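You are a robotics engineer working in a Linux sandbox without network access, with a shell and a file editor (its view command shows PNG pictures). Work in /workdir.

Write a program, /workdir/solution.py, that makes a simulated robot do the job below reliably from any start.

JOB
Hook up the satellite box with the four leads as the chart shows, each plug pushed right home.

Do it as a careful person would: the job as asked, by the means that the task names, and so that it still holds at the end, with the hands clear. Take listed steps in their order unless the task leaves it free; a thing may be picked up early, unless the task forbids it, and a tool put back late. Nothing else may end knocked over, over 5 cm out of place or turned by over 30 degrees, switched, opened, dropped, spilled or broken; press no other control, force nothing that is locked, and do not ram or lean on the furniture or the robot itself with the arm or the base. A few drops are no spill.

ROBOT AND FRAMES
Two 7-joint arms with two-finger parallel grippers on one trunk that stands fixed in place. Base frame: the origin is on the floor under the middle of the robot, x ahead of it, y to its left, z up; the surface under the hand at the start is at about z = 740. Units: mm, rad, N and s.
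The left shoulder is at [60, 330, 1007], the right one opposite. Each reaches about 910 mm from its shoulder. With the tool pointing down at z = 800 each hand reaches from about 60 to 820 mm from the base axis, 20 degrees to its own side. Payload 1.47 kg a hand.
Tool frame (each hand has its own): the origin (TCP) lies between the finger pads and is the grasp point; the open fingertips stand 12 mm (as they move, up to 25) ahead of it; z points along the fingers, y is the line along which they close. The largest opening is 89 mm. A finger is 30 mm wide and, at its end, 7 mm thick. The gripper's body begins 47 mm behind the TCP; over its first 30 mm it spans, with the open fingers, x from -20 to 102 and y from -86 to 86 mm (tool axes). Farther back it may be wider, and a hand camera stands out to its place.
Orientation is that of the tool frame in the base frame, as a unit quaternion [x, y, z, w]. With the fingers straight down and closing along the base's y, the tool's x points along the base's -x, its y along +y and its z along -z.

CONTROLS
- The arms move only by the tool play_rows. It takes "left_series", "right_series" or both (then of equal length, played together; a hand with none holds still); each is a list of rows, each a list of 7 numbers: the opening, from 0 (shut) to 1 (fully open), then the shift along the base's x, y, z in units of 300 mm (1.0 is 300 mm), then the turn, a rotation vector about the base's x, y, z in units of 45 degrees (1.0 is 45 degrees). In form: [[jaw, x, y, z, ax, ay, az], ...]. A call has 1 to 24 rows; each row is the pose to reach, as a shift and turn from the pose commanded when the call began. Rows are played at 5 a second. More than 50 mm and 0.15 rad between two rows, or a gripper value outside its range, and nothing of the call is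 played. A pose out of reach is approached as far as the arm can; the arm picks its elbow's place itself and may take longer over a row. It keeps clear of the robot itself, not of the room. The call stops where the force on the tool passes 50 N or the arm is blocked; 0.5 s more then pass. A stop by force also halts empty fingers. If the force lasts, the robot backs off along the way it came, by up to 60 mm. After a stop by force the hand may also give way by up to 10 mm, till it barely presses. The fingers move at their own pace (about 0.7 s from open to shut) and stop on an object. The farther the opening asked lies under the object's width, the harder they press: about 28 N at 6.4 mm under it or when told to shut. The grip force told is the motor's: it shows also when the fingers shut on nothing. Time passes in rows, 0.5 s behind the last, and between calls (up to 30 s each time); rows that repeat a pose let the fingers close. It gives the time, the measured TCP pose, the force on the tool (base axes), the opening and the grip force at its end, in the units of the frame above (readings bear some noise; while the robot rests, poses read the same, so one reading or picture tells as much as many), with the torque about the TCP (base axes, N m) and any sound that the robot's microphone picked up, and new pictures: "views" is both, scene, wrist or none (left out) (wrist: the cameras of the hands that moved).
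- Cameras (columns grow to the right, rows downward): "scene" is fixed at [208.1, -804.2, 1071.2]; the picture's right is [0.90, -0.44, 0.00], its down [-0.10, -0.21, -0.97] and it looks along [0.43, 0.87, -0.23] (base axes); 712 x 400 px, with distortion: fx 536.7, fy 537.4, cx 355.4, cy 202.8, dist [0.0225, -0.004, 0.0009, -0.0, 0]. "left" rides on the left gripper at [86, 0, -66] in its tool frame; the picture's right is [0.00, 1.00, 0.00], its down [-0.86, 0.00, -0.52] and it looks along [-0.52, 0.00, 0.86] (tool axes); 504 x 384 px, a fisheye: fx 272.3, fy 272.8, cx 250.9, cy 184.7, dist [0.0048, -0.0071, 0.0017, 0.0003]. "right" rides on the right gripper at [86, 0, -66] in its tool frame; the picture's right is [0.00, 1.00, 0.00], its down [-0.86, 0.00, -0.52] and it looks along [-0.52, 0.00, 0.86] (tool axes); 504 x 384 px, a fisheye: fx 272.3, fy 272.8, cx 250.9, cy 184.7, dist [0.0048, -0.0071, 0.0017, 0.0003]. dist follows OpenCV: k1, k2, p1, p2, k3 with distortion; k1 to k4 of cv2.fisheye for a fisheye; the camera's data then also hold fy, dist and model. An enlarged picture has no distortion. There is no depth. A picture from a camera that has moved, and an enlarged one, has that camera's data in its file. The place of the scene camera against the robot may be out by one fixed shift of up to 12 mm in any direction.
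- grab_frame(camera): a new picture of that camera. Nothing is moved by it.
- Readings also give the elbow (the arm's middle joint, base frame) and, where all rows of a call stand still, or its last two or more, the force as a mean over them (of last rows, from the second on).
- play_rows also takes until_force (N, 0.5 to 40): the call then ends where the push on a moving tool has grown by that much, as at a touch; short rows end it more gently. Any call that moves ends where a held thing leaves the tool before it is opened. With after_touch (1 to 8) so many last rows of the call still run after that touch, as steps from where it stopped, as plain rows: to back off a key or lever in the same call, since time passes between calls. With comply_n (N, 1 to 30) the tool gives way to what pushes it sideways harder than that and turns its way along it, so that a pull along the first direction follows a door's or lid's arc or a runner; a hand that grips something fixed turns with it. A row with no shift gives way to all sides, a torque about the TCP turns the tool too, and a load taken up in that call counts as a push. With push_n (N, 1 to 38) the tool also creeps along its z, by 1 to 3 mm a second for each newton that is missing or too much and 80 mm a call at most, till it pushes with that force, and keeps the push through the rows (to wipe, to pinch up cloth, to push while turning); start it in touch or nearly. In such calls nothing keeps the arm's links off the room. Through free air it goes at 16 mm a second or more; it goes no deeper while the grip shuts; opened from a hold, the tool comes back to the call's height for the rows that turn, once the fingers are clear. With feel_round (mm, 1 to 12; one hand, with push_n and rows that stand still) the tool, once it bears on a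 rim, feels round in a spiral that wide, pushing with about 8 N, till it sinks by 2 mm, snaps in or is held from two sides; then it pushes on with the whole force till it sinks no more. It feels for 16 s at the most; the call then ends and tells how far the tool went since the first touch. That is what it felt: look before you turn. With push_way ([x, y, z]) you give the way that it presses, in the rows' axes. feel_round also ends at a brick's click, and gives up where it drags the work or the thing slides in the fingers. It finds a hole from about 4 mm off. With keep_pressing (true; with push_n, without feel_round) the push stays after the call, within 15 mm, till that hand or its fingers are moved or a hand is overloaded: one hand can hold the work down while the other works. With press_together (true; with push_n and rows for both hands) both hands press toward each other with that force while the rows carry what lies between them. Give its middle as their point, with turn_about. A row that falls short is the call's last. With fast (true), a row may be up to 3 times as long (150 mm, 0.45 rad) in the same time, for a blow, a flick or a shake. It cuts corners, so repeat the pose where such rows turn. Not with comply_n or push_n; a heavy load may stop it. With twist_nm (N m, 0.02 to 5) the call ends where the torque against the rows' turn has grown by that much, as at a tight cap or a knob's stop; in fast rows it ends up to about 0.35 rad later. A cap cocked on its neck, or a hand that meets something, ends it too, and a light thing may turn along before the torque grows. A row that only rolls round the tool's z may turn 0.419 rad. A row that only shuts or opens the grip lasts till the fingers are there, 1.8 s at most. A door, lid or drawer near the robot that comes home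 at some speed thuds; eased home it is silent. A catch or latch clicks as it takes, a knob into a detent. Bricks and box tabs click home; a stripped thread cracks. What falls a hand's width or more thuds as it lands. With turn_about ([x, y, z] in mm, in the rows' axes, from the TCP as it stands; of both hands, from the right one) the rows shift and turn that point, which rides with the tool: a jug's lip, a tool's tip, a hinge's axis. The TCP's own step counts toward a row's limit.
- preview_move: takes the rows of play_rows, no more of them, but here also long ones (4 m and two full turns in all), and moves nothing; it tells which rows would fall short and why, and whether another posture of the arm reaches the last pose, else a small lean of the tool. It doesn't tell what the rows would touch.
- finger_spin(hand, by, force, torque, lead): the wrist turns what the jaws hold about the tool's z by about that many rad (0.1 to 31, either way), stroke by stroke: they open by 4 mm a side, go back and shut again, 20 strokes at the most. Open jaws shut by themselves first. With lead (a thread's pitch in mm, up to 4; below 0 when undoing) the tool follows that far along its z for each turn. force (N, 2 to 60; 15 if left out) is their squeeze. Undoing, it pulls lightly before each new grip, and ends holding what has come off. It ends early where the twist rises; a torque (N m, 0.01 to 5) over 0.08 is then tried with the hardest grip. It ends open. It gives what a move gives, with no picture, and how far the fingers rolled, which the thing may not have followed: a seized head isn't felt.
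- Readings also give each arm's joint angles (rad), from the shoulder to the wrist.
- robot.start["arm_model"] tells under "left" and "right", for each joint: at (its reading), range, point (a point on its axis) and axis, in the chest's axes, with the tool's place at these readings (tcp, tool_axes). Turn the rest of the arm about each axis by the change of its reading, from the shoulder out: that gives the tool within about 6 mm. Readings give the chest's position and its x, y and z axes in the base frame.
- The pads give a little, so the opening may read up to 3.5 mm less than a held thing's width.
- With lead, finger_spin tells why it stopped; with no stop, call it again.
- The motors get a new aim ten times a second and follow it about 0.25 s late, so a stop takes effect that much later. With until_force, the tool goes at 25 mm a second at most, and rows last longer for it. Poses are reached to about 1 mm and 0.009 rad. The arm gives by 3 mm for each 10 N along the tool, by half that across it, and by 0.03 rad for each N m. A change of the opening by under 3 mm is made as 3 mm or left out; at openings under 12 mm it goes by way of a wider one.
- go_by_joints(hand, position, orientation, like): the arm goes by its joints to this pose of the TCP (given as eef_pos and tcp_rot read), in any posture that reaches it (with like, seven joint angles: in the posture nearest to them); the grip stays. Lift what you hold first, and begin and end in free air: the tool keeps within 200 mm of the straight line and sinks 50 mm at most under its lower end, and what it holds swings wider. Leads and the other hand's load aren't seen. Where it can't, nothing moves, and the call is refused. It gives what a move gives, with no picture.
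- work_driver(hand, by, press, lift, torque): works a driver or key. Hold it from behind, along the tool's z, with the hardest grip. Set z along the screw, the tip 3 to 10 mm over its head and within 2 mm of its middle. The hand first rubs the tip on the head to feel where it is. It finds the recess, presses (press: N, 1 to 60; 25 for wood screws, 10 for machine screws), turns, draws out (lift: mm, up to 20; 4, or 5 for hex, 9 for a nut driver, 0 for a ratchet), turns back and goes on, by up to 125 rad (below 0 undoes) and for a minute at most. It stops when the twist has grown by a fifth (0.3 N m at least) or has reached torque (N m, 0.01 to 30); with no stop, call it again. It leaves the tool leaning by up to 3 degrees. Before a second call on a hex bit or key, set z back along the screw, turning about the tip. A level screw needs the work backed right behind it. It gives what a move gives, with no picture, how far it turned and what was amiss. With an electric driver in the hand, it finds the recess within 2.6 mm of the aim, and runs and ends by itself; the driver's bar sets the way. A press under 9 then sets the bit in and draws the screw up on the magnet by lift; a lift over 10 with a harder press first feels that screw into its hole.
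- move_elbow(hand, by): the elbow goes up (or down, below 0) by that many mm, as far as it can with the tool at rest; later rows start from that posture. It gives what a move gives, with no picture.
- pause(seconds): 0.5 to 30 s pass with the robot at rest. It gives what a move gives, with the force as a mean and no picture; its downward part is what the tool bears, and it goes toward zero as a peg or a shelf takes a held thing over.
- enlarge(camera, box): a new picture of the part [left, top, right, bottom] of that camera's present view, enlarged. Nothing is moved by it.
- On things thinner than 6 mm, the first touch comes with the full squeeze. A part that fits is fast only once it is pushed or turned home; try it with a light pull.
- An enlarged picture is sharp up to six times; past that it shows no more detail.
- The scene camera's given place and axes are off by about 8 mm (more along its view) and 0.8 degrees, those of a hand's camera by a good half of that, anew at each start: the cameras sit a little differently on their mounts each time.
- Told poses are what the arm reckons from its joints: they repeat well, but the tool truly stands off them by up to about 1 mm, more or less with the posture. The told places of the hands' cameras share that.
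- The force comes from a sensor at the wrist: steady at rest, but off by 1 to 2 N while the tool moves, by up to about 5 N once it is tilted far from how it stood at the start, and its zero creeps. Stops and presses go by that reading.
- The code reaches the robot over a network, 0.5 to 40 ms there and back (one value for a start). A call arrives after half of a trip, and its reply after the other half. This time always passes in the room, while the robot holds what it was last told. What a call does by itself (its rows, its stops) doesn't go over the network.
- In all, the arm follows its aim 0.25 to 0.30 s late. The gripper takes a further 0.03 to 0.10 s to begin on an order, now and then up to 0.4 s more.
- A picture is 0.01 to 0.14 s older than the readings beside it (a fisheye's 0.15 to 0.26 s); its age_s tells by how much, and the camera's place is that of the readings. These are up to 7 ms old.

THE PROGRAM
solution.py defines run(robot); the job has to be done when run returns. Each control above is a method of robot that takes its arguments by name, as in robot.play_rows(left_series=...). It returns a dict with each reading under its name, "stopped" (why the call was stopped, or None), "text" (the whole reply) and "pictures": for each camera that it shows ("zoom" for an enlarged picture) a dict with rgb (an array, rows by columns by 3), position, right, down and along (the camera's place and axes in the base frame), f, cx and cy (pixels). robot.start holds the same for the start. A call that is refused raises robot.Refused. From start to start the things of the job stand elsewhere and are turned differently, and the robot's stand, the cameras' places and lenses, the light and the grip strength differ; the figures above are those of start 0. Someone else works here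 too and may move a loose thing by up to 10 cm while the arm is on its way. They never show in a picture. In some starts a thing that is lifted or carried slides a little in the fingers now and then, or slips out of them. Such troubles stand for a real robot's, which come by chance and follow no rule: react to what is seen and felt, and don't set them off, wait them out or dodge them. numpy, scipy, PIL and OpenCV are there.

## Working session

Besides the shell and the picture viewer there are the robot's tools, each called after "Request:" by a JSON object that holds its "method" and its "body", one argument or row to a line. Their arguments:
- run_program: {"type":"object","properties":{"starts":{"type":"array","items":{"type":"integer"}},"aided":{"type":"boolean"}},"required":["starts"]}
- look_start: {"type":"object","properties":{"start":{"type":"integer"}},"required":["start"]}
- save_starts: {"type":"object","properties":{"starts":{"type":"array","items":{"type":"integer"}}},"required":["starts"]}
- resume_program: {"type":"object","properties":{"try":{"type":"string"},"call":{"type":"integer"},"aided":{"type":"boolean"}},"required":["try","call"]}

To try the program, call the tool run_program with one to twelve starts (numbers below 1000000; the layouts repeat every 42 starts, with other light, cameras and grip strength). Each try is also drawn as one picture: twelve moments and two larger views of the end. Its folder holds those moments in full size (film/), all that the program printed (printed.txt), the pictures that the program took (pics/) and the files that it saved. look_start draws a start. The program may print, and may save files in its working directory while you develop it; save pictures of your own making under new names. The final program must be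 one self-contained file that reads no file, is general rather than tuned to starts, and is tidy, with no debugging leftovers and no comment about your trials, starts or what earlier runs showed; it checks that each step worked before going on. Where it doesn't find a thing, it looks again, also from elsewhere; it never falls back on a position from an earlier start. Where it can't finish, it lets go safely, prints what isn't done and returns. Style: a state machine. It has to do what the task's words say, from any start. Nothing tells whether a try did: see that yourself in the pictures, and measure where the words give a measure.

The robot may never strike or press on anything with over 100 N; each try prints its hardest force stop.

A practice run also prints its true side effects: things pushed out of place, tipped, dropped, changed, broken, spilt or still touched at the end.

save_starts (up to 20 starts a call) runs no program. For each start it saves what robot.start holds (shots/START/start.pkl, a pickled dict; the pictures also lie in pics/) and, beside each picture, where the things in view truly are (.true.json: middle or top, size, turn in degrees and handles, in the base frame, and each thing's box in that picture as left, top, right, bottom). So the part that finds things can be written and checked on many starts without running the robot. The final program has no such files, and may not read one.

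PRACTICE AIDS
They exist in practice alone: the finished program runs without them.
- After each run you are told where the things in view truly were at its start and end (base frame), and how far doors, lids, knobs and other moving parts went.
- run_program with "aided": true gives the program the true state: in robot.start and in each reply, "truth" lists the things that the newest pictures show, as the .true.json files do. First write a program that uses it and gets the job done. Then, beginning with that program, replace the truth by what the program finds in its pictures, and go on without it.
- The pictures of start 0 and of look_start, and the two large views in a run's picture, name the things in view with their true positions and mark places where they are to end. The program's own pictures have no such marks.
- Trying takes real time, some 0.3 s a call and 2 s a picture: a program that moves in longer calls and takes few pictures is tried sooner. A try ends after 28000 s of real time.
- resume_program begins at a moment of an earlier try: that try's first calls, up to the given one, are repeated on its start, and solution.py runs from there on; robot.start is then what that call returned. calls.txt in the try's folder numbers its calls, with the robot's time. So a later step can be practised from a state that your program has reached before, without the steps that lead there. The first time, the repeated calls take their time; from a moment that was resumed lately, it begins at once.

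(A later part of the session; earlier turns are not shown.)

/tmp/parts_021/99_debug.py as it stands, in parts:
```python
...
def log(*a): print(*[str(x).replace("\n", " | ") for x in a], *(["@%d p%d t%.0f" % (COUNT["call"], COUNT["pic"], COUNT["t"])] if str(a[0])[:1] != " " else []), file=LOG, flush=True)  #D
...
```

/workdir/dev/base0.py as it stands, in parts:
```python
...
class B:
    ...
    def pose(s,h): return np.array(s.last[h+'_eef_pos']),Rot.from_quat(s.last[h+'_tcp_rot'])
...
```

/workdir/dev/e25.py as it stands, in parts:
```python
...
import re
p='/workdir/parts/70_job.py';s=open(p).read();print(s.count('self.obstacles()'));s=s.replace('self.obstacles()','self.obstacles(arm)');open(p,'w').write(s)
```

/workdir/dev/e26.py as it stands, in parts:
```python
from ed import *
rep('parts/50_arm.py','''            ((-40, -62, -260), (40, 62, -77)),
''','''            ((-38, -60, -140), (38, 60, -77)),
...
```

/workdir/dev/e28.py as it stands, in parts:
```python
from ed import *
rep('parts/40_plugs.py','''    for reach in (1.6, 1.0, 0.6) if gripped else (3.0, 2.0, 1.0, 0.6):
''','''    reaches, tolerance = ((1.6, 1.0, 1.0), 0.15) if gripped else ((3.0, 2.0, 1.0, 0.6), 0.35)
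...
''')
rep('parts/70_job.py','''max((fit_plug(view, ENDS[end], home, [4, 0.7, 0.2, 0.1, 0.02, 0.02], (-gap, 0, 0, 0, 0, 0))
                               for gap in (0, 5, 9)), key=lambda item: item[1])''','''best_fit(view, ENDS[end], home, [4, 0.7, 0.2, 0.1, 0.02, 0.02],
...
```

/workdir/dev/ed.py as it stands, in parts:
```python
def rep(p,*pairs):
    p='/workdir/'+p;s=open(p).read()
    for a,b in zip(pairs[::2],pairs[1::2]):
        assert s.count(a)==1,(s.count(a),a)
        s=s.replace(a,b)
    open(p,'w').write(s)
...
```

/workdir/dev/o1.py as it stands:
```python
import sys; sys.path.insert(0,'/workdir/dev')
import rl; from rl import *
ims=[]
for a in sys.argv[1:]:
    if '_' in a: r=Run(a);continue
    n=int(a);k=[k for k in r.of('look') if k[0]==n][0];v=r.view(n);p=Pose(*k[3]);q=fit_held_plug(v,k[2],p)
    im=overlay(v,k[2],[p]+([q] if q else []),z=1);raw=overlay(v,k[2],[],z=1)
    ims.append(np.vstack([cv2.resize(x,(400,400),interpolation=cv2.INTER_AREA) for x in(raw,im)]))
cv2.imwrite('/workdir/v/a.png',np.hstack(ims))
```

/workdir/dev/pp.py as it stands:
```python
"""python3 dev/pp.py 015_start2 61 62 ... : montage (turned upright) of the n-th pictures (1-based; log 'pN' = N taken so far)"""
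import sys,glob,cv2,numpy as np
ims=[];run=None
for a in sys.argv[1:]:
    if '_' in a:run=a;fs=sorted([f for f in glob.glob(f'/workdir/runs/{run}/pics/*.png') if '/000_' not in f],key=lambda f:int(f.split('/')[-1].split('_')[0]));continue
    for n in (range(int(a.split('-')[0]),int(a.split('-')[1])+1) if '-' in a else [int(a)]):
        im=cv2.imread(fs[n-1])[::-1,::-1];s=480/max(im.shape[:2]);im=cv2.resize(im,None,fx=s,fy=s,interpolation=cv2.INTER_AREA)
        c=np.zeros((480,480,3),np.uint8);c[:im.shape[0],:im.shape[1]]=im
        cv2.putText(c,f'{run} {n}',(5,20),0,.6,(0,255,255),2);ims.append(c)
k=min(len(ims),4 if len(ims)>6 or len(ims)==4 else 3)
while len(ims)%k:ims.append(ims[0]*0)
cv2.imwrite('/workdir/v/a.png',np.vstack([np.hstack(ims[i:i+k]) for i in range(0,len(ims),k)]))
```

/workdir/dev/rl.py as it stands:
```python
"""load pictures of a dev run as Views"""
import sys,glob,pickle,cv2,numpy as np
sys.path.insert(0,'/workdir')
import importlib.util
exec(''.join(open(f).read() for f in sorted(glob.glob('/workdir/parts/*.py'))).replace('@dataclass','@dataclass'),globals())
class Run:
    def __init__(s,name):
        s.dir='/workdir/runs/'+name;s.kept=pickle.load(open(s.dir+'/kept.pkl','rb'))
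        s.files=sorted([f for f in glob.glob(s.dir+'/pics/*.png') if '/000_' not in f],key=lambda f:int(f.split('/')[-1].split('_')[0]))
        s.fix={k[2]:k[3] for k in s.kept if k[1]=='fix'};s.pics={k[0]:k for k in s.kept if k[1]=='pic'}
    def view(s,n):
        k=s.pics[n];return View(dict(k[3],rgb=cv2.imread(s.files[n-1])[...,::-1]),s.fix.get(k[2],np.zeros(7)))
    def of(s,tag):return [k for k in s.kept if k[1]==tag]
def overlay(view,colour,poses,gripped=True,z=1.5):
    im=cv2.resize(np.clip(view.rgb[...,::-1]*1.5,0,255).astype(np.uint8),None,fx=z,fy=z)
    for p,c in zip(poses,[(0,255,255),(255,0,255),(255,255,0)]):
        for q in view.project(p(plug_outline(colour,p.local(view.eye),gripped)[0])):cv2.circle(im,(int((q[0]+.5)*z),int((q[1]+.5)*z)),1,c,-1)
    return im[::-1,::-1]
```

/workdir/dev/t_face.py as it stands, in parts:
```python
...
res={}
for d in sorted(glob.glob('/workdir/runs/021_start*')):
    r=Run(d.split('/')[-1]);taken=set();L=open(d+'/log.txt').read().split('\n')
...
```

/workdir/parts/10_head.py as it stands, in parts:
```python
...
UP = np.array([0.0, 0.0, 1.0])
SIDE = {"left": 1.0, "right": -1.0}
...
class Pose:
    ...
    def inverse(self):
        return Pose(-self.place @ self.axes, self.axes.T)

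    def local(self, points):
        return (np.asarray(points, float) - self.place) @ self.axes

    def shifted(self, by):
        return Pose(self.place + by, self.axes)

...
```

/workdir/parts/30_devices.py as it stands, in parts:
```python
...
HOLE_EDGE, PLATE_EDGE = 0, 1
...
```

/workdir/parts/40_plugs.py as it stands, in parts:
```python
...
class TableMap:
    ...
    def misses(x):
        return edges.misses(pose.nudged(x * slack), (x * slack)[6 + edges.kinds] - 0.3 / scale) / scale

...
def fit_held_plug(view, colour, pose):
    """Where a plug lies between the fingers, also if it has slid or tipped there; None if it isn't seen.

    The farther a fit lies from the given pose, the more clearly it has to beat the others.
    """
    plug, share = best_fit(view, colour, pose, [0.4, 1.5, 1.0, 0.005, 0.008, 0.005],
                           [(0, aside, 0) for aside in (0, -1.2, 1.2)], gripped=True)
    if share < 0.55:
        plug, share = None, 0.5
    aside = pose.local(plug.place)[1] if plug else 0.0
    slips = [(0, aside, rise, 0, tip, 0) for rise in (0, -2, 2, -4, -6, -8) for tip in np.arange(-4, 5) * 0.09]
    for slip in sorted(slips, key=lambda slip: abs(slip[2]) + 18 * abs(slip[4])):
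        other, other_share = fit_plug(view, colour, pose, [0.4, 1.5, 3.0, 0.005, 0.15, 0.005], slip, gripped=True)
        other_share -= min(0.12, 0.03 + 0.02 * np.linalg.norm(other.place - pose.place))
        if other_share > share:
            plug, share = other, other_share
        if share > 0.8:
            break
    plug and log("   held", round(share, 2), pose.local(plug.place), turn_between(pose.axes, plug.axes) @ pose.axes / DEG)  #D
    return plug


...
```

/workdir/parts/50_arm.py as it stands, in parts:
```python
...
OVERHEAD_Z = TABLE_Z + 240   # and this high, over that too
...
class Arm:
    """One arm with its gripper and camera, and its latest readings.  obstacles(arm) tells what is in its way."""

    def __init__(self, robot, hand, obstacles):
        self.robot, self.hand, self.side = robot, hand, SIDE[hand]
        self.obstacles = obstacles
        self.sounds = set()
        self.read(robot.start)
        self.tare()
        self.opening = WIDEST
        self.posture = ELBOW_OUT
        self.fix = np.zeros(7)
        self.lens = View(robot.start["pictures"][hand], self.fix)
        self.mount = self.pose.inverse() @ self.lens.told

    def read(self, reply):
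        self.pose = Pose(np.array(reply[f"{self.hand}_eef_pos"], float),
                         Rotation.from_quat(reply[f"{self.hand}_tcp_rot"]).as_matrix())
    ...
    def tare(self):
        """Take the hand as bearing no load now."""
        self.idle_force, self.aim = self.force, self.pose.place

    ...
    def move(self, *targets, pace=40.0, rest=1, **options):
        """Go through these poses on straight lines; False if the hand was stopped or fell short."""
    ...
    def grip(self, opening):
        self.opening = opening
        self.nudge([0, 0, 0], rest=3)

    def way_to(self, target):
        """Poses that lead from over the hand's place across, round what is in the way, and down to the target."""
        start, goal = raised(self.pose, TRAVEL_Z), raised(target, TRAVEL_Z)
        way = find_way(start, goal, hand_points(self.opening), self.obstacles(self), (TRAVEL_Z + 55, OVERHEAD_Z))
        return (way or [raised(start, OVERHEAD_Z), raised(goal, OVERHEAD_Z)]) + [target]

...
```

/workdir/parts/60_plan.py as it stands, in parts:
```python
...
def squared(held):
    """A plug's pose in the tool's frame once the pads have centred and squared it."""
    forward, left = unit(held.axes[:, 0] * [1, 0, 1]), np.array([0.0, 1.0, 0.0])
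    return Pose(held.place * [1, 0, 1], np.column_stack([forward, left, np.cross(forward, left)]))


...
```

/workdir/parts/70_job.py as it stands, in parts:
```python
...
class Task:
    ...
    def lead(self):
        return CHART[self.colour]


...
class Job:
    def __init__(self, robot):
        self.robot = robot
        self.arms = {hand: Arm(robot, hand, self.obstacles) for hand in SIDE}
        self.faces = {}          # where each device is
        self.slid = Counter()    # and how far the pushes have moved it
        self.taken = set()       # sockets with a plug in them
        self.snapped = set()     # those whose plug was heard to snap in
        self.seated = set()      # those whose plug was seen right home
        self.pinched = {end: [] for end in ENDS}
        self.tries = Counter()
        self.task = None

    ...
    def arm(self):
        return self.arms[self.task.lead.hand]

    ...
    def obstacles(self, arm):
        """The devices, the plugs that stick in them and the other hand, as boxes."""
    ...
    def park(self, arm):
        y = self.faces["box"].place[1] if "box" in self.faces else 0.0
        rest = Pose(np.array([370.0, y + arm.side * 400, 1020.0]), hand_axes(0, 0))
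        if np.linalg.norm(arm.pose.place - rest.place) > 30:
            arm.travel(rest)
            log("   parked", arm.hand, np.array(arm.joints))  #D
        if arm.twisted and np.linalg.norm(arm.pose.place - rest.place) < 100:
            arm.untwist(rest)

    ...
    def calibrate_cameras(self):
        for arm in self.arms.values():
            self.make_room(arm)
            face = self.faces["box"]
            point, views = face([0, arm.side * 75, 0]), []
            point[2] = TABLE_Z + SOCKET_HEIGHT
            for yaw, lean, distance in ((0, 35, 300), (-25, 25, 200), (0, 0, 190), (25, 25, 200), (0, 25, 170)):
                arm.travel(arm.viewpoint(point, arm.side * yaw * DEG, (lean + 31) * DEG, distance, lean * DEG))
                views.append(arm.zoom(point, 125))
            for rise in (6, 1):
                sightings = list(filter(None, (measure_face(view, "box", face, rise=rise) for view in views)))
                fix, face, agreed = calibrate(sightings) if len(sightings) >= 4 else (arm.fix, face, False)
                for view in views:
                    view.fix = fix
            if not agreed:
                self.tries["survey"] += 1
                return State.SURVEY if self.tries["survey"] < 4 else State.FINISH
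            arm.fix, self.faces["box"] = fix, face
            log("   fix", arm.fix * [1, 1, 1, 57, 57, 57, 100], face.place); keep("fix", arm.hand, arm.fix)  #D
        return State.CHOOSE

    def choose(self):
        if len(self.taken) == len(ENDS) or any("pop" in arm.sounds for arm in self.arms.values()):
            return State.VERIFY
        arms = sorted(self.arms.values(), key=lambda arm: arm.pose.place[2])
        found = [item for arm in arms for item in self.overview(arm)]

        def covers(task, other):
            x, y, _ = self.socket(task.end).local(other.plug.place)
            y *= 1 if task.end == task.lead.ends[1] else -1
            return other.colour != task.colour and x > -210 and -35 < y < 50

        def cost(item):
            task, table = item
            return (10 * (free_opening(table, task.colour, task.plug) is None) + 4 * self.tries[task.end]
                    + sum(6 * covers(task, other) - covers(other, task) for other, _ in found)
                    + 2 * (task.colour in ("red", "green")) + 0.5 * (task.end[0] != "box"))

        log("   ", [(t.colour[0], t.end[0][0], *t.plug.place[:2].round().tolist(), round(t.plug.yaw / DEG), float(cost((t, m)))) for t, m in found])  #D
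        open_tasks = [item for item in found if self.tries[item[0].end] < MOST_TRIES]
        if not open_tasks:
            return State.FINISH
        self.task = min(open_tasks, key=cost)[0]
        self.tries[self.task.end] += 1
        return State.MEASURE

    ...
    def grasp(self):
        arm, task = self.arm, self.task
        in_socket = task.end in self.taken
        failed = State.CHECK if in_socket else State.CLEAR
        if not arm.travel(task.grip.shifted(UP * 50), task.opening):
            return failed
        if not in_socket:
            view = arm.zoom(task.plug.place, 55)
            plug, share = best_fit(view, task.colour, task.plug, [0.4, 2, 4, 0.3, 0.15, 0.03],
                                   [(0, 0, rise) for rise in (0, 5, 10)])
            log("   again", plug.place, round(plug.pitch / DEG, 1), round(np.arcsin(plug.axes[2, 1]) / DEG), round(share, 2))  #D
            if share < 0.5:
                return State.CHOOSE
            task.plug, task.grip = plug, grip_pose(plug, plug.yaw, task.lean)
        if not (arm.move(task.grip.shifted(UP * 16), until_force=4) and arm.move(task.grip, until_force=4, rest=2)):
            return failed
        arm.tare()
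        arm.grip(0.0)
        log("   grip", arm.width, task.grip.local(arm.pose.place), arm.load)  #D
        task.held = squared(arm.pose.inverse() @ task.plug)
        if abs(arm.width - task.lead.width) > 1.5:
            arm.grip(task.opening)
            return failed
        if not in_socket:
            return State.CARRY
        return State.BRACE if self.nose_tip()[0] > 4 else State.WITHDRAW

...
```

```bash
cd /workdir && grep -n "parked\|untwist" runs/026_start200/log.txt | cut -c1-260 | head -20; grep -n -A22 "^BRACE ('red" runs/026_start199/log.txt | cut -c1-120; grep -n -B8 "^BRACE ('red" runs/026_start199/log.txt | cut -c1-120;  grep -n -A8 "^MEASURE ('green', ('speaker" runs/026_start199/log.txt runs/026_start198/log.txt | cut -c15-150; python3 dev/o1.py 026_start193 52 026_start192 84
```

```text
7:   parked right [ 0.8 -0.7 -0.6  2.4 -0.4  1.4 -2.8]
11:   parked left [ 0.9 -1.0 -0.9  2.3 -0.7  1.6 -2.8]
18:   parked left [ 0.9 -1.0 -0.9  2.3 -0.7  1.6 -2.8]
67:   parked left [ 0.9 -1.0 -0.9  2.3 -0.7  1.6 -2.8]
75:   parked right [ 0.3 -0.6 -0.3  2.4 -0.2  1.3 -3.0]
124:   parked right [ 0.3 -0.6 -0.3  2.4 -0.2  1.3 -3.0]
174:   parked right [ 0.4 -0.6 -0.3  2.4 -0.2  1.3 -3.0]
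183:   parked left [ 3.0  0.2 -2.9  2.2  0.1  1.3 -3.1]
227:   parked left [ 3.0  0.3 -2.9  2.2  0.0  1.3 -3.1]
230:   parked left [ 3.1  0.3 -3.0  2.2  0.0  1.3 -3.1]
238:   parked left [ 3.0  0.2 -3.0  2.2  0.0  1.3 -3.1]
290:   parked left [ 0.8 -0.9 -0.9  2.3 -0.6  1.5 -2.9]
298:   parked right [ 0.2 -0.6 -0.2  2.4 -0.1  1.3 -3.1]
346:   parked right [ 0.3 -0.6 -0.3  2.4 -0.1  1.3 -3.0]
354:   parked right [ 0.3 -0.6 -0.3  2.4 -0.2  1.3 -3.0]
401:   parked left [ 0.8 -0.9 -0.9  2.3 -0.6  1.5 -2.9]
447:   parked right [-2.2  0.8  2.4  2.4 -0.5  1.5 -2.6]
448:   untwist [ 0.9 -0.8 -0.6  2.4 -0.4  1.4 -2.7] [ 369.8 -336.2 1019.8]
457:   parked left [ 0.9 -1.0 -0.9  2.3 -0.7  1.6 -2.9]
471:   parked right [-2.3  0.8  2.5  2.4 -0.5  1.4 -2.7]
245:BRACE ('red', ('box', 'POWER')) @314 p53 t396
246-   brace 100 7.2
247-   reach? [812.4 -58.7 792.8] right hand would fall short: row 2, 3 (row 2: the arm is stretched; short by 40.0 mm a
248-   brace 105 7.7
249-   hold [0.3 1.1 3.2] [-10.9  -5.7  31.6]
250-PUSH ('red', ('box', 'POWER')) @330 p53 t415
251-       [ 8.5 -0.5  0.5] [-6.0 -0.4 -1.8]
252-       [ 9.1 -0.3  0.6] [-9.5  0.6  0.6]
253-       [ 9.8 -0.7  0.5] [-11.8   1.1   1.4]
254-       [ 9.7 -0.7  0.5] [-16.3   2.2   1.9]
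255-       [ 9.7 -0.8  0.4] [-21.3   2.8   3.4]
256-       [ 9.7 -0.8  0.5] [-21.4   2.8   3.5]
257-       [ 9.8 -0.7  0.5] [-19.5   0.9   1.5]
258-       [ 9.7 -0.8  0.4] [-25.2   2.8   3.7]
259-       [ 9.7 -0.8  0.4] [-28.4   2.5   4.1]
260-       [ 9.7 -0.8  0.4] [-28.4   2.5   4.1]
261-       [ 9.7 -0.8  0.4] [-28.4   2.5   4.1]
262-   PUSHED red ('box', 'POWER') False [ 9.7 -0.8  0.4] [-28.4   3.0   4.1]
263-RELEASE ('red', ('box', 'POWER')) @338 p53 t425
264-   parked right [ 0.4 -0.6 -0.4  2.4 -0.3  1.3 -3.1]
265-CHECK ('red', ('box', 'POWER')) @348 p53 t440
266-   face box 0.89 0.96
267-   socket [704.7  40.3 775.5] -1.0 moved [-0.1 -0.5  0.4] mid [779.2  13.0 775.4]
--
303:BRACE ('red', ('outlet', 'POWER')) @391 p61 t491
304-PUSH ('red', ('outlet', 'POWER')) @391 p61 t491
305-       [ 7.0 -0.2 -0.4] [-11.8   0.4   2.0]
306-       [ 9.1  0.1 -0.6] [-11.7   0.2   2.3]
307-       [10.4  0.1 -0.5] [-12.5   0.1   1.6]
308-       [10.4  0.1 -0.5] [-16.1   0.2   2.9]
309-       [10.5  0.2 -0.5] [-18.7   0.3   2.6]
310-       [10.4  0.1 -0.6] [-25.8   0.5   5.3]
311-       [10.4  0.1 -0.6] [-24.9   0.3   3.7]
312-       [10.4  0.1 -0.7] [-27.1   0.2   3.6]
313-   PUSHED red ('outlet', 'POWER') True [10.4  0.1 -0.7] [-27.1   0.3   3.6]
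314-RELEASE ('red', ('outlet', 'POWER')) @398 p61 t499
315-CHECK ('red', ('outlet', 'POWER')) @403 p61 t506
316-   SEAT ('outlet', 'POWER') -0.4 0.9 [ 0.4 -0.1 -0.0]
317-CHOOSE ('red', ('outlet', 'POWER')) @407 p62 t509
318-    [('y', 'b', 617.0, -143.0, -25, 6.0), ('g', 'b', 621.0, -77.0, 0, 5.0), ('g', 's', 638.0, -426.0, -5, 2.5)]
319-MEASURE ('green', ('speaker', 'INPUT')) @410 p63 t512
320-   parked left [-2.3  0.9  2.4  2.3 -0.6  1.5 -2.8]
321-   untwist [ 0.8 -0.8 -0.8  2.4 -0.5  1.5 -2.9] [ 369.9  414.0 1020.1]
322-   face speaker 0.88 0.42
323-   search speaker 0.89 [ 727.6 -422.6  771.2]
324-   face speaker 0.67 0.38
325-CHOOSE ('green', ('speaker', 'INPUT')) @420 p66 t530
237-       [ 4.2 -0.3  0.6] [-6.4  0.8  1.3]
238-       [ 5.3 -0.5  0.6] [-8.2  0.6  2.2]
239-       [ 5.3 -0.6  0.6] [-8.0  0.4  2.0]
240-       [ 5.4 -0.5  0.6] [-8.3  0.5  1.2]
241-       [ 5.9 -0.3  0.4] [-10.6   1.1   2.0]
242-       [ 5.9 -0.3  0.4] [-10.6   1.1   2.0]
243-       [ 5.9 -0.3  0.3] [-8.9  0.0  0.2]
244-       [ 8.0 -0.5  0.4] [-9.6  0.8  0.4]
245:BRACE ('red', ('box', 'POWER')) @314 p53 t396
--
295-       [ 2.7 -0.3 -0.0] [-2.5  0.1  0.4]
296-       [ 3.4 -0.3 -0.3] [-3.5 -0.2  0.8]
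297-       [ 4.3  0.1 -0.4] [-4.5  0.6  0.4]
298-       [ 5.2 -0.1 -0.2] [-7.2  0.4  1.6]
299-       [ 6.1  0.2 -0.5] [-10.5   0.8   2.6]
300-       [ 6.1  0.2 -0.5] [-10.7   0.8   2.6]
301-       [ 6.1  0.2 -0.5] [-8.8  0.8  0.7]
302-       [ 7.0 -0.2 -0.4] [-11.8   0.4   2.0]
303:BRACE ('red', ('outlet', 'POWER')) @391 p61 t491
199/log.txt:319:MEASURE ('green', ('speaker', 'INPUT')) @410 p63 t512
199/log.txt-320-   parked left [-2.3  0.9  2.4  2.3 -0.6  1.5 -2.8]
199/log.txt-321-   untwist [ 0.8 -0.8 -0.8  2.4 -0.5  1.5 -2.9] [ 369.9  414.0 1020.1]
199/log.txt-322-   face speaker 0.88 0.42
199/log.txt-323-   search speaker 0.89 [ 727.6 -422.6  771.2]
199/log.txt-324-   face speaker 0.67 0.38
199/log.txt-325-CHOOSE ('green', ('speaker', 'INPUT')) @420 p66 t530
199/log.txt-326-    [('y', 'b', 617.0, -143.0, -25, 6.0), ('g', 'b', 621.0, -77.0, 0, 5.0), ('g', 's', 639.0, -428.0, -5, 6.5)]
199/log.txt-327-MEASURE ('green', ('box', 'AUDIO')) @423 p67 t533

199/log.txt:403:MEASURE ('green', ('speaker', 'INPUT')) @530 p80 t659
199/log.txt-404-   search speaker 0.88 [ 721.4 -419.7  773.9]
199/log.txt-405-   face speaker 0.91 0.46
199/log.txt-406-   socket [ 712.7 -415.0  776.1] -6.2 moved [-8.6  4.7  2.3] mid [ 782.3 -422.5  776.3]
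199/log.txt-407-   face speaker 0.96 0.5
199/log.txt-408-   socket [ 712.9 -415.0  776.1] -6.1 moved [ 0.1 -0.1 -0.0] mid [ 782.5 -422.5  776.3]
199/log.txt-409-INSPECT ('green', ('speaker', 'INPUT')) @538 p83 t667
199/log.txt-410-   plug [ 638.7 -426.2  744.9] -1 0.95 26
199/log.txt-411-GRASP ('green', ('speaker', 'INPUT')) @542 p84 t669

198/log.txt:406:MEASURE ('green', ('speaker', 'INPUT')) @520 p73 t637
198/log.txt-407-   parked left [ 0.9 -1.0 -1.0  2.2 -0.8  1.6 -3.0]
198/log.txt-408-   face speaker 0.87 0.42
198/log.txt-409-   search speaker 0.98 [ 749.4 -330.5  774.8]
198/log.txt-410-   face speaker 0.95 0.5
198/log.txt-411-   socket [ 747.7 -328.9  775.7] -1.6 moved [-1.8  1.6  0.9] mid [ 817.6 -330.8  775.7]
198/log.txt-412-INSPECT ('green', ('speaker', 'INPUT')) @529 p76 t650
198/log.txt-413-   plug [ 609.1 -273.9  744.9] 7 0.95 26
198/log.txt-414-GRASP ('green', ('speaker', 'INPUT')) @533 p77 t652
   held 0.75 [ 0.0  0.2 -0.2] [ 0.0  0.5 -0.0]
```

View /workdir/v/a.png

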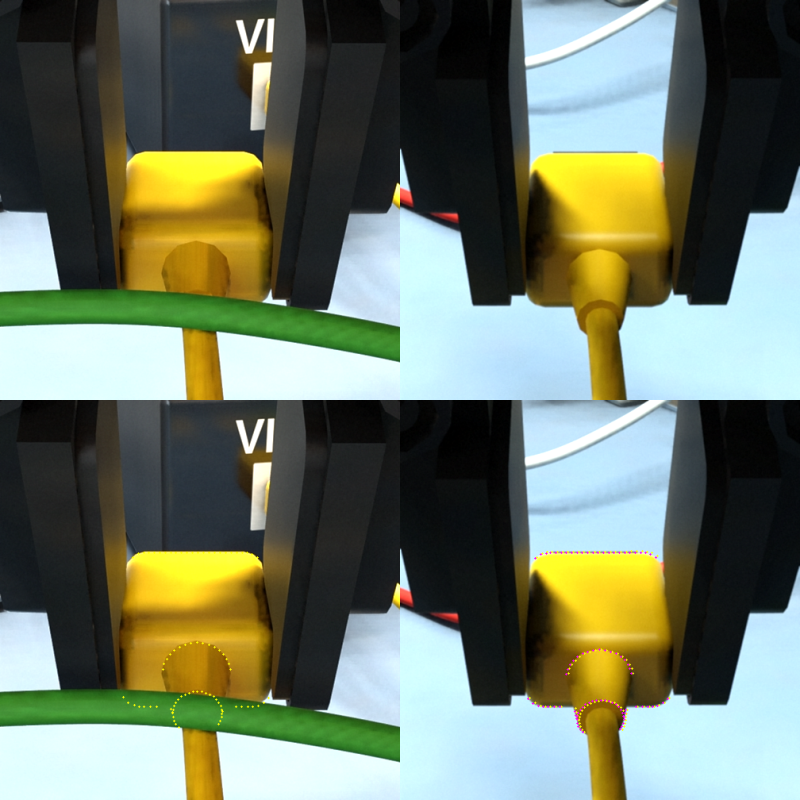

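```bash
cd /workdir && sed -n 95,205p parts/30_devices.py; grep -h "   face" runs/02[3-6]_*/log.txt | python3 -c "
import sys,collections,numpy as np
d=collections.defaultdict(list)
for l in sys.stdin:
    w=l.split();d[w[1]].append([float(w[2]),float(w[3])])
for k,v in d.items():print(k,len(v),np.round(np.percentile(v,[0,2,10,50,100],axis=0).T,2).tolist())"; python3 dev/pp.py 026_start199 64 66 82 026_start198 74
```

```text
        best, tried = (None, 0.0), []
        for _, *guess in sorted(guesses, reverse=True):
            face = face_pose(*guess)
            if (any(np.linalg.norm(face.place - place) < 12 for place in tried)
                    or any(overlap(name, face, *other) for other in others.items() if other[0] != name)
                    or self.is_brown(face) != (name == "speaker")):
                continue
            tried.append(face.place)
            fit = minimize(lambda p: (p[3] / 70) ** 2 - self.likeness(drawing, bare, face_pose(*p)), guess,
                           method="Nelder-Mead", options={
                "initial_simplex": guess + np.vstack([np.zeros(4), np.diag([2, 2, 0.04, 2])]), "maxfev": 250})
            if -fit.fun > best[1]:
                best = (face_pose(*fit.x), -fit.fun)
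            if len(tried) == 8:
                break
        return best


def overlap(name, face, other_name, other_face):
    """Would a device at that place stand in the other one, or right before or behind it?"""
    return abs(face.place[1] - other_face.place[1]) < (DEVICES[name].size[0] + DEVICES[other_name].size[0]) / 2 - 30


def socket_model(name, holes, plates):
    """The edges of these sockets' holes and of these sockets' plates."""
    device, rows = DEVICES[name], []

    def rectangle(middle, width, height, kind, spacing):
        for sign in (1, -1):
            y, z = np.array([0, 1.0, 0]), sign * UP
            rows.extend(line_edge(middle + z * height / 2 - y * (width / 2 - 1),
                                  middle + z * height / 2 + y * (width / 2 - 1), z, kind, spacing))
            rows.extend(line_edge(middle + sign * y * width / 2 - z * (height / 2 - 1),
                                  middle + sign * y * width / 2 + z * (height / 2 - 1), sign * y, kind, spacing * 0.6))

    for label in holes:
        socket = device.sockets[label]
        middle = np.array([0.0, socket.offset, 0.0])
        if len(socket.hole) == 2:
            rectangle(middle, *socket.hole, HOLE_EDGE, 1.2)
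        else:
            for angle in np.arange(24) * np.pi / 12:
                out = np.array([0, np.cos(angle), np.sin(angle)])
                rows.append((middle + out * socket.hole[0] / 2, np.cross([1, 0, 0], out), out, HOLE_EDGE))
    for label in plates:
        rectangle(np.array([0.0, device.sockets[label].offset, 0.0]), *PLATE, PLATE_EDGE, 2.0)
    points, along, outward, kinds = as_model(rows)
    return points, along, np.where(kinds[:, None] == PLATE_EDGE, -outward, outward), kinds


def dark_to_light(inner, outer):
    return (outer - inner).mean(axis=-1) / 5


def fit_face(view, face, model, slack, reaches=(2.5, 1.2, 0.6)):
    """Fit a face to one picture.  slack: how far it may shift and turn.  Gives pose, edges and share found."""
    state, scale = np.zeros(8), view.scale(face.place)
    slack = np.r_[slack, 0.3, 0.3]
    for reach in reaches:
        edges = find_edges(view, face.nudged(state * slack), model, max(reach * scale, 2), dark_to_light)

        def misses(x):
            return edges.misses(face.nudged(x * slack), (x * slack)[6 + edges.kinds])

        sigma = max(0.4, 0.15 * reach * scale)
        state = least_squares(lambda x: np.r_[soften(misses(x) / sigma), x], state, method="lm").x
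    fitted = edges.kinds[abs(misses(state)) < max(1.0, 0.2 * scale)]
    share = min((fitted == kind).sum() / (model[3] == kind).sum() for kind in set(model[3]))
    fit_face.share = share  #D
    return face.nudged(state * slack), edges, share


def centre_face(view, name, face, labels, taken, reach=18):
    """The face shifted so that these sockets lie on their images, keeping its height."""
    drawing = draw_face(name, 1.0)
    rows, columns = drawing.shape
    y = (columns - 1) / 2 - np.arange(-reach, columns + reach)
    z = FACE_ROWS[0] - 0.5 - np.arange(-reach, rows + reach)
    grid = np.stack(np.broadcast_arrays(0.0, y[None], z[:, None]), axis=-1)
    front = sample(cv2.GaussianBlur(view.grey, (0, 0), 0.7 * view.scale(face.place)), view.project(face(grid)))
    bare, scores = bare_part(name, taken, drawing.shape, 1.0).astype(np.uint8), 0
    for label in labels:
        left = int(columns / 2 - DEVICES[name].sockets[label].offset - 21)
        match = cv2.matchTemplate(front[:, left:left + 42 + 2 * reach], drawing[:, left:left + 42],
                                  cv2.TM_CCOEFF_NORMED, mask=bare[:, left:left + 42])
        scores += np.nan_to_num(match, posinf=0, neginf=0) / len(labels)
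    _, score, _, (column, row) = cv2.minMaxLoc(scores)
    middle = np.mean([DEVICES[name].sockets[label].offset for label in labels])
    ray = face([0, middle + reach - column, reach - row]) - view.eye
    found = view.eye + ray * (face.place[2] - view.eye[2]) / ray[2]
    return face.shifted(found - face([0, middle, 0])), score


def measure_face(view, name, face, taken=(), rise=0.7):
    """A device's pose from a close picture of its sockets, with the edges; None if it isn't there."""
    device = DEVICES[name]
    labels = [label for label, socket in device.sockets.items()
              if view.shows(view.project(face([[0, socket.offset + k, 0] for k in (-20, 20)])), 8).all()]
    holes = [label for label in labels if (name, label) not in taken]
    plates = labels if device.shades[1] - device.shades[0] > 0.1 else []
    if not holes + plates:
        return None
    face, score = centre_face(view, name, face, labels, taken)
    slack = [4 + rise, 5, rise, 0.003, 0.003, 0.1 if plates or len(holes) > 1 else 0.002]
    face, edges, share = fit_face(view, face, socket_model(name, holes, plates), slack)
    if rise < 1: log("   face", name, round(score, 2), round(share, 2))  #D
    return (face, edges) if score > 0.45 and share > 0.45 else None


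def calibrate(sightings):
    """From (face, edges) of one device seen from several places: the camera's fix, the face, and if all agree."""
box 562 [[0.28, 0.81, 0.83, 0.87, 0.93], [0.54, 0.82, 0.83, 0.93, 1.0]]
television 172 [[0.6, 0.71, 0.8, 0.93, 0.98], [0.9, 0.9, 0.9, 0.9, 1.0]]
outlet 118 [[0.38, 0.51, 0.69, 0.78, 0.86], [1.0, 1.0, 1.0, 1.0, 1.0]]
speaker 167 [[0.5, 0.84, 0.87, 0.91, 0.98], [0.38, 0.42, 0.46, 0.87, 0.91]]
```

View /workdir/v/a.png

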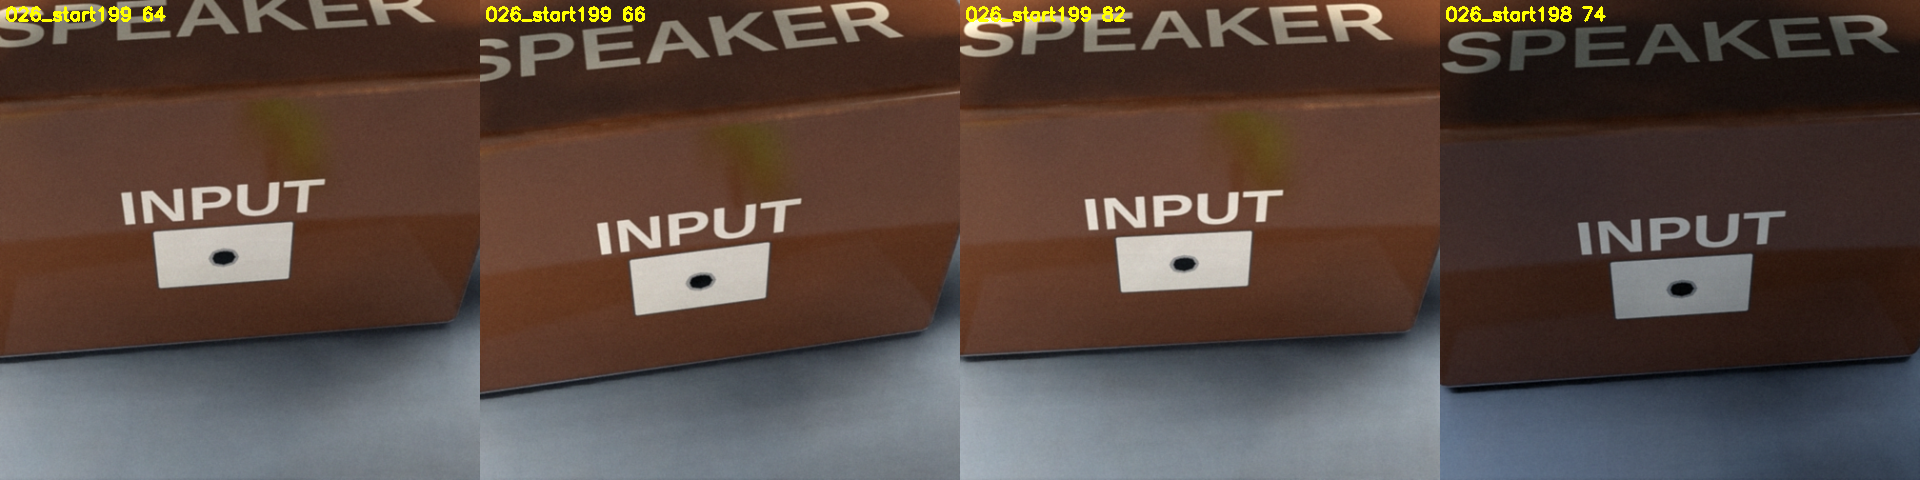

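```bash
cd /workdir && grep -B3 -A2 "   face \(outlet\|speaker\|television\) 0\.[345]" runs/02[3-6]_*/log.txt | grep -v "\[(\|parked" | cut -c6-170
```

```text
023_start27/log.txt-CHOOSE ('green', ('speaker', 'INPUT')) @472 p73 t603
023_start27/log.txt-MEASURE ('white', ('outlet', 'DISH')) @475 p74 t606
023_start27/log.txt:   face outlet 0.38 1.0
023_start27/log.txt-   search outlet 0.96 [686.1 441.2 772.5]
023_start27/log.txt-   face outlet 0.78 1.0

023_start9/log.txt-MEASURE ('white', ('outlet', 'DISH')) @161 p33 t205
023_start9/log.txt:   face outlet 0.48 1.0
023_start9/log.txt-   socket [533.2 362.8 776.4] -0.0 moved [6.3 4.5 1.0] mid [563.2 389.8 776.4]
023_start9/log.txt-   face outlet 0.75 1.0

025_start186/log.txt-MEASURE ('white', ('outlet', 'DISH')) @115 p24 t153
025_start186/log.txt:   face outlet 0.46 1.0
025_start186/log.txt-   socket [584.6 313.0 775.9] -0.0 moved [ 8.8  3.9 -0.4] mid [614.6 340.0 775.9]
025_start186/log.txt-   face outlet 0.8 1.0

025_start190/log.txt-MEASURE ('green', ('speaker', 'INPUT')) @492 p72 t626
025_start190/log.txt:   face speaker 0.5 0.54
025_start190/log.txt-   socket [ 757.1 -363.0  775.9] -30.6 moved [20.3 -2.5  5.9] mid [ 817.3 -398.6  775.9]
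025_start190/log.txt-   face speaker 0.92 0.54

026_start192/log.txt-MEASURE ('white', ('outlet', 'DISH')) @115 p24 t155
026_start192/log.txt:   face outlet 0.58 1.0
026_start192/log.txt-   socket [684.4 362.7 776.2] 0.0 moved [-8.9 -2.6  5.0] mid [714.4 389.8 776.2]
026_start192/log.txt-   face outlet 0.8 1.0

026_start204/log.txt-MEASURE ('white', ('outlet', 'DISH')) @45 p18 t75
026_start204/log.txt:   face outlet 0.57 1.0
026_start204/log.txt-   socket [634.6 362.9 776.3] -0.1 moved [ 5.7 -1.4 -0.6] mid [664.6 389.8 776.3]
026_start204/log.txt-INSPECT ('white', ('outlet', 'DISH')) @49 p19 t80
```

```bash
cd /workdir && grep -B6 -A4 "^CLEAR" runs/026_start204/log.txt | cut -c1-170; grep -h -B2 "   grip" runs/02[3-6]_*/log.txt | python3 -c "
import sys,collections,re,numpy as np
d=collections.defaultdict(list)
for l in sys.stdin:
    if l.startswith('GRASP'):c=l.split(chr(39))[1]
    if '  grip' in l:d[c].append([float(x) for x in re.findall(r'-?\d+\.\d+',l)])
for k,v in d.items():print(k,len(v),np.round(np.percentile(v,[0,5,50,95,100],axis=0).T[[0,3,6]],1).tolist())"
```

```text
   socket [643.8  43.0 775.9] 12.9 moved [ 0.6  0.4 -0.4] mid [701.3 128.0 775.7]
INSPECT ('green', ('box', 'AUDIO')) @232 p44 t300
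   plug [434.7 106.2 745.6] 4 0.93 26
GRASP ('green', ('box', 'AUDIO')) @236 p45 t302
   again [434.8 106.1 748.0] 0.0 25 0.96
   grip 15.7 [-0.5 -0.2  0.1] [-0.1 -0.1  0.1]
CLEAR ('green', ('box', 'AUDIO')) @242 p46 t312
   drag [ 0.0  0.0 21.0] 12 [ 21.7 -12.5   0.0] -4
   pinch 15.9 [ 0.2 -0.9  0.0]
CHOOSE ('green', ('box', 'AUDIO')) @254 p47 t326
    [('g', 'b', 433.0, 105.0, 5, 5.0), ('g', 's', 445.0, -238.0, 0, 2.5), ('r', 'o', 489.0, 471.0, 10, 2.5), ('r', 'b', 523.0, 182.0, 5, 7.0), ('w', 'b', 467.0, 217.0, -4
--
   socket [ 602.8 -316.7  775.7] -1.3 moved [-0.2 -0.3 -0.0] mid [ 672.7 -318.3  775.6]
INSPECT ('green', ('speaker', 'INPUT')) @268 p51 t339
   plug [ 445.4 -237.3  746.6] 0 0.74 26
GRASP ('green', ('speaker', 'INPUT')) @272 p52 t341
   again [ 445.4 -237.1  748.2] -0.2 -26 0.96
   grip 15.9 [-0.1 -0.0  0.1] [-0.0  0.1 -0.1]
CLEAR ('green', ('speaker', 'INPUT')) @278 p53 t351
   drag [ 0.0  0.0 21.0] 12 [ 12.5 -21.7   0.0] 0
   pinch 15.7 [0.9 0.7 0.3]
CHOOSE ('green', ('speaker', 'INPUT')) @290 p54 t364
    [('g', 'b', 433.0, 106.0, 5, 5.0), ('g', 's', 445.0, -237.0, 0, 6.5), ('r', 'o', 489.0, 470.0, 10, 2.5), ('r', 'b', 523.0, 181.0, 5, 7.0), ('w', 'b', 468.0, 216.0, -4
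yellow 97 [[20.7, 20.7, 20.9, 21.3, 21.3], [-1.2, -0.8, -0.1, 0.5, 0.6], [-0.1, 0.0, 0.2, 0.8, 1.8]]
white 91 [[14.7, 14.7, 14.9, 15.2, 15.4], [-0.9, -0.7, -0.1, 0.6, 0.7], [-0.1, -0.1, 0.1, 0.5, 1.9]]
red 89 [[12.7, 12.7, 12.9, 13.3, 13.3], [-0.7, -0.6, 0.0, 0.6, 1.1], [-0.3, 0.0, 0.1, 0.3, 1.0]]
green 92 [[11.8, 11.9, 12.0, 12.1, 15.9], [-0.9, -0.6, -0.0, 0.5, 0.8], [-0.3, -0.1, 0.1, 0.4, 0.6]]
```

```bash
cd /workdir && grep -A1 "   again" runs/0[12][0-9]_*/log.txt | grep -v "^--" | paste - - | awk '{n=split($0,a,"]"); split(a[2],b," "); if (b[2]>7||b[2]<-7) print}' | sed 's/runs.//; s/.log.txt//; s/\truns[^ ]*//' | cut -c1-110
```

```text
012_start17:   again [ 481.4 -356.7  748.5] -0.3 -22 0.96   grip 12.4 [ 0.1 -0.4 -0.1] [-0.7  0.2  0.3]
013_start17:   again [ 481.2 -357.5  747.1] 0.5 -23 0.96   grip 12.0 [-0.1  0.1 -0.1] [-0.7  0.2  0.1]
019_start0:   again [513.2  55.8 748.8] 0.1 -12 0.76   grip 11.9 [-0.3 -0.1  0.4] [0.0 0.1 0.1]
019_start17:   again [480.2 -12.8 748.0] -0.1 23 0.96   grip 12.0 [-0.8 -0.2  0.4] [-0.1  0.1  0.5]
020_start17:   again [480.1 -13.2 747.3] 0.4 23 0.96   grip 12.0 [0.1 0.3 0.5] [ 0.0 -0.0  0.1]
025_start168:   again [514.3  56.4 747.1] 0.2 -12 0.75   grip 12.0 [-0.2 -0.0  0.7] [-0.0 -0.0  0.2]
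025_start185:   again [480.4 -12.4 748.1] -0.2 -15 0.74   grip 12.1 [ 0.3  0.2 -0.9] [-0.0  0.3  0.6]
025_start188:   again [437.5 -36.3 747.6] 0.3 25 0.99   grip 12.0 [ 0.2 -0.3  0.6] [0.0 0.0 0.5]
026_start204:   again [434.8 106.1 748.0] 0.0 25 0.96   grip 15.7 [-0.5 -0.2  0.1] [-0.1 -0.1  0.1]
026_start204:   again [ 445.4 -237.1  748.2] -0.2 -26 0.96   grip 15.9 [-0.1 -0.0  0.1] [-0.0  0.1 -0.1]
026_start204:   again [434.1 105.0 747.6] -0.1 25 0.95   grip 11.9 [-0.3  0.2  0.0] [ 0.1 -0.0  0.5]
```

```bash
cd /workdir/dev && cat > e29.py <<'EOF'
from ed import *
rep('parts/30_devices.py','''    fitted = edges.kinds[abs(misses(state)) < max(1.0, 0.2 * scale)]
''','''    tolerance = np.where(edges.kinds == HOLE_EDGE, 0.35, 0.2)      # a hole's chamfer blurs its edge
    fitted = edges.kinds[abs(misses(state)) < np.maximum(1.0, tolerance * scale)]
''')
rep('parts/40_plugs.py','''    if share < 0.55:
        plug, share = None, 0.5
    aside = pose.local(plug.place)[1] if plug else 0.0
''','''    aside = pose.local(plug.place)[1] if share > 0.55 else 0.0
    plug, share = plug if share > 0.42 else None, max(share, 0.5)
''')
rep('parts/50_arm.py','''    """One arm with its gripper and camera, and its latest readings.  obstacles(arm) tells what is in its way."""

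    def __init__(self, robot, hand, obstacles):
        self.robot, self.hand, self.side = robot, hand, SIDE[hand]
        self.obstacles = obstacles
        self.sounds = set()
''','''    """One arm with its gripper and camera, and its latest readings.

    obstacles(arm) tells what is in its way; what the robot hears meanwhile is added to the set sounds.
    """

    def __init__(self, robot, hand, obstacles, sounds):
        self.robot, self.hand, self.side = robot, hand, SIDE[hand]
        self.obstacles, self.sounds = obstacles, sounds
''')
rep('parts/70_job.py','''        self.arms = {hand: Arm(robot, hand, self.obstacles) for hand in SIDE}
''','''        self.sounds = set()      # a plug snaps in and pops out
        self.arms = {hand: Arm(robot, hand, self.obstacles, self.sounds) for hand in SIDE}
''','any("pop" in arm.sounds for arm in self.arms.values())','"pop" in self.sounds',
'''        for arm in self.arms.values():
            arm.sounds.discard("pop")
''','''        self.sounds.discard("pop")
''','if arm.twisted and np.linalg.norm(arm.pose.place - rest.place) < 100:','if arm.twisted and arm.pose.place[2] > OVERHEAD_Z - 20 and np.linalg.norm(arm.pose.place - rest.place) < 250:',
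'''        if not (arm.move(task.grip.shifted(UP * 16), until_force=4) and arm.move(task.grip, until_force=4, rest=2)):
            return failed
        arm.tare()
        arm.grip(0.0)
        log("   grip", arm.width, task.grip.local(arm.pose.place), arm.load)  #D
        task.held = squared(arm.pose.inverse() @ task.plug)
        if abs(arm.width - task.lead.width) > 1.5:
            arm.grip(task.opening)
            return failed
        if not in_socket:
''','''        if arm.move(task.grip.shifted(UP * 16), until_force=4):
            arm.move(task.grip, until_force=4, rest=2)
        if np.linalg.norm(arm.pose.place - task.grip.place) > 2.5 or not arm.close_on(task.lead.width):
            return failed
        task.held = squared(arm.pose.inverse() @ task.plug)
        if not in_socket:
''')
rep('parts/50_arm.py','''    def way_to(self''','''    def close_on(self, width):
        """Shut the fingers on a thing that wide.  If they keep meeting it askew, or miss it, they open again."""
        opening = self.opening
        self.tare()
        for _ in range(3):
            self.grip(0.0)
            log("   grip", self.width, self.load)  #D
            if abs(self.width - width) < 1.5:
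                return True
            self.grip(opening)
        return False

    def way_to(self''')
p='/workdir/parts/70_job.py';s=open(p).read();print(s.count('arm.sounds'));open(p,'w').write(s.replace('arm.sounds','self.sounds'))
EOF
PYTHONPATH=. python3 e29.py; cd ..; python3 dev/o1.py 026_start193 52; grep -h "   grip" runs/02[3-6]_*/log.txt | python3 -c "
import sys,re,numpy as np
v=np.array([[float(x) for x in re.findall(r'-?\d+\.\d+',l)] for l in sys.stdin]);print(np.sort(np.linalg.norm(v[:,1:4],axis=1))[-8:])"; sed -i 's/021_start\*/026_start19*/' dev/t_face.py; python3 dev/t_face.py
```

```text
4
   held 0.52 [0.1 0.1 0.2] [-0.0  0.1  0.0]
[1.25698051 1.3        1.36014705 1.39283883 1.45602198 1.56204994
 1.61554944 1.91049732]
('box', 0) 6 old/new min [0.88 0.82 1.00] err [1.01 1.03] wrong max [0.20 0.29 0.00]
('box', 1) 13 old/new min [0.83 0.74 0.90] err [0.84 1.00] wrong max [1.00 1.00 0.00]
('box', 2) 14 old/new min [0.83 0.72 0.90] err [1.80 0.78] wrong max [0.42 1.00 0.00]
('box', 3) 13 old/new min [0.83 0.68 0.83] err [2.10 0.67] wrong max [1.00 1.00 0.00]
('box', 4) 6 old/new min [0.85 0.69 0.83] err [1.34 0.61] wrong max [0.94 0.50 0.46]
('outlet', 0) 7 old/new min [0.76 0.68 1.00] err [1.34 0.74] wrong max [0.50 0.38 0.00]
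('outlet', 1) 6 old/new min [0.77 0.66 1.00] err [1.98 0.06] wrong max [0.00 0.00 0.00]
('speaker', 0) 6 old/new min [0.95 0.93 0.83] err [0.38 0.49] wrong max [0.00 0.00 0.00]
('speaker', 1) 6 old/new min [0.88 0.78 0.87] err [0.65 0.38] wrong max [0.00 0.00 0.07]
('television', 0) 6 old/new min [0.92 0.86 1.00] err [0.72 0.37] wrong max [0.29 0.28 0.00]
('television', 1) 7 old/new min [0.76 0.75 0.90] err [1.97 0.49] wrong max [0.00 1.00 0.00]
```

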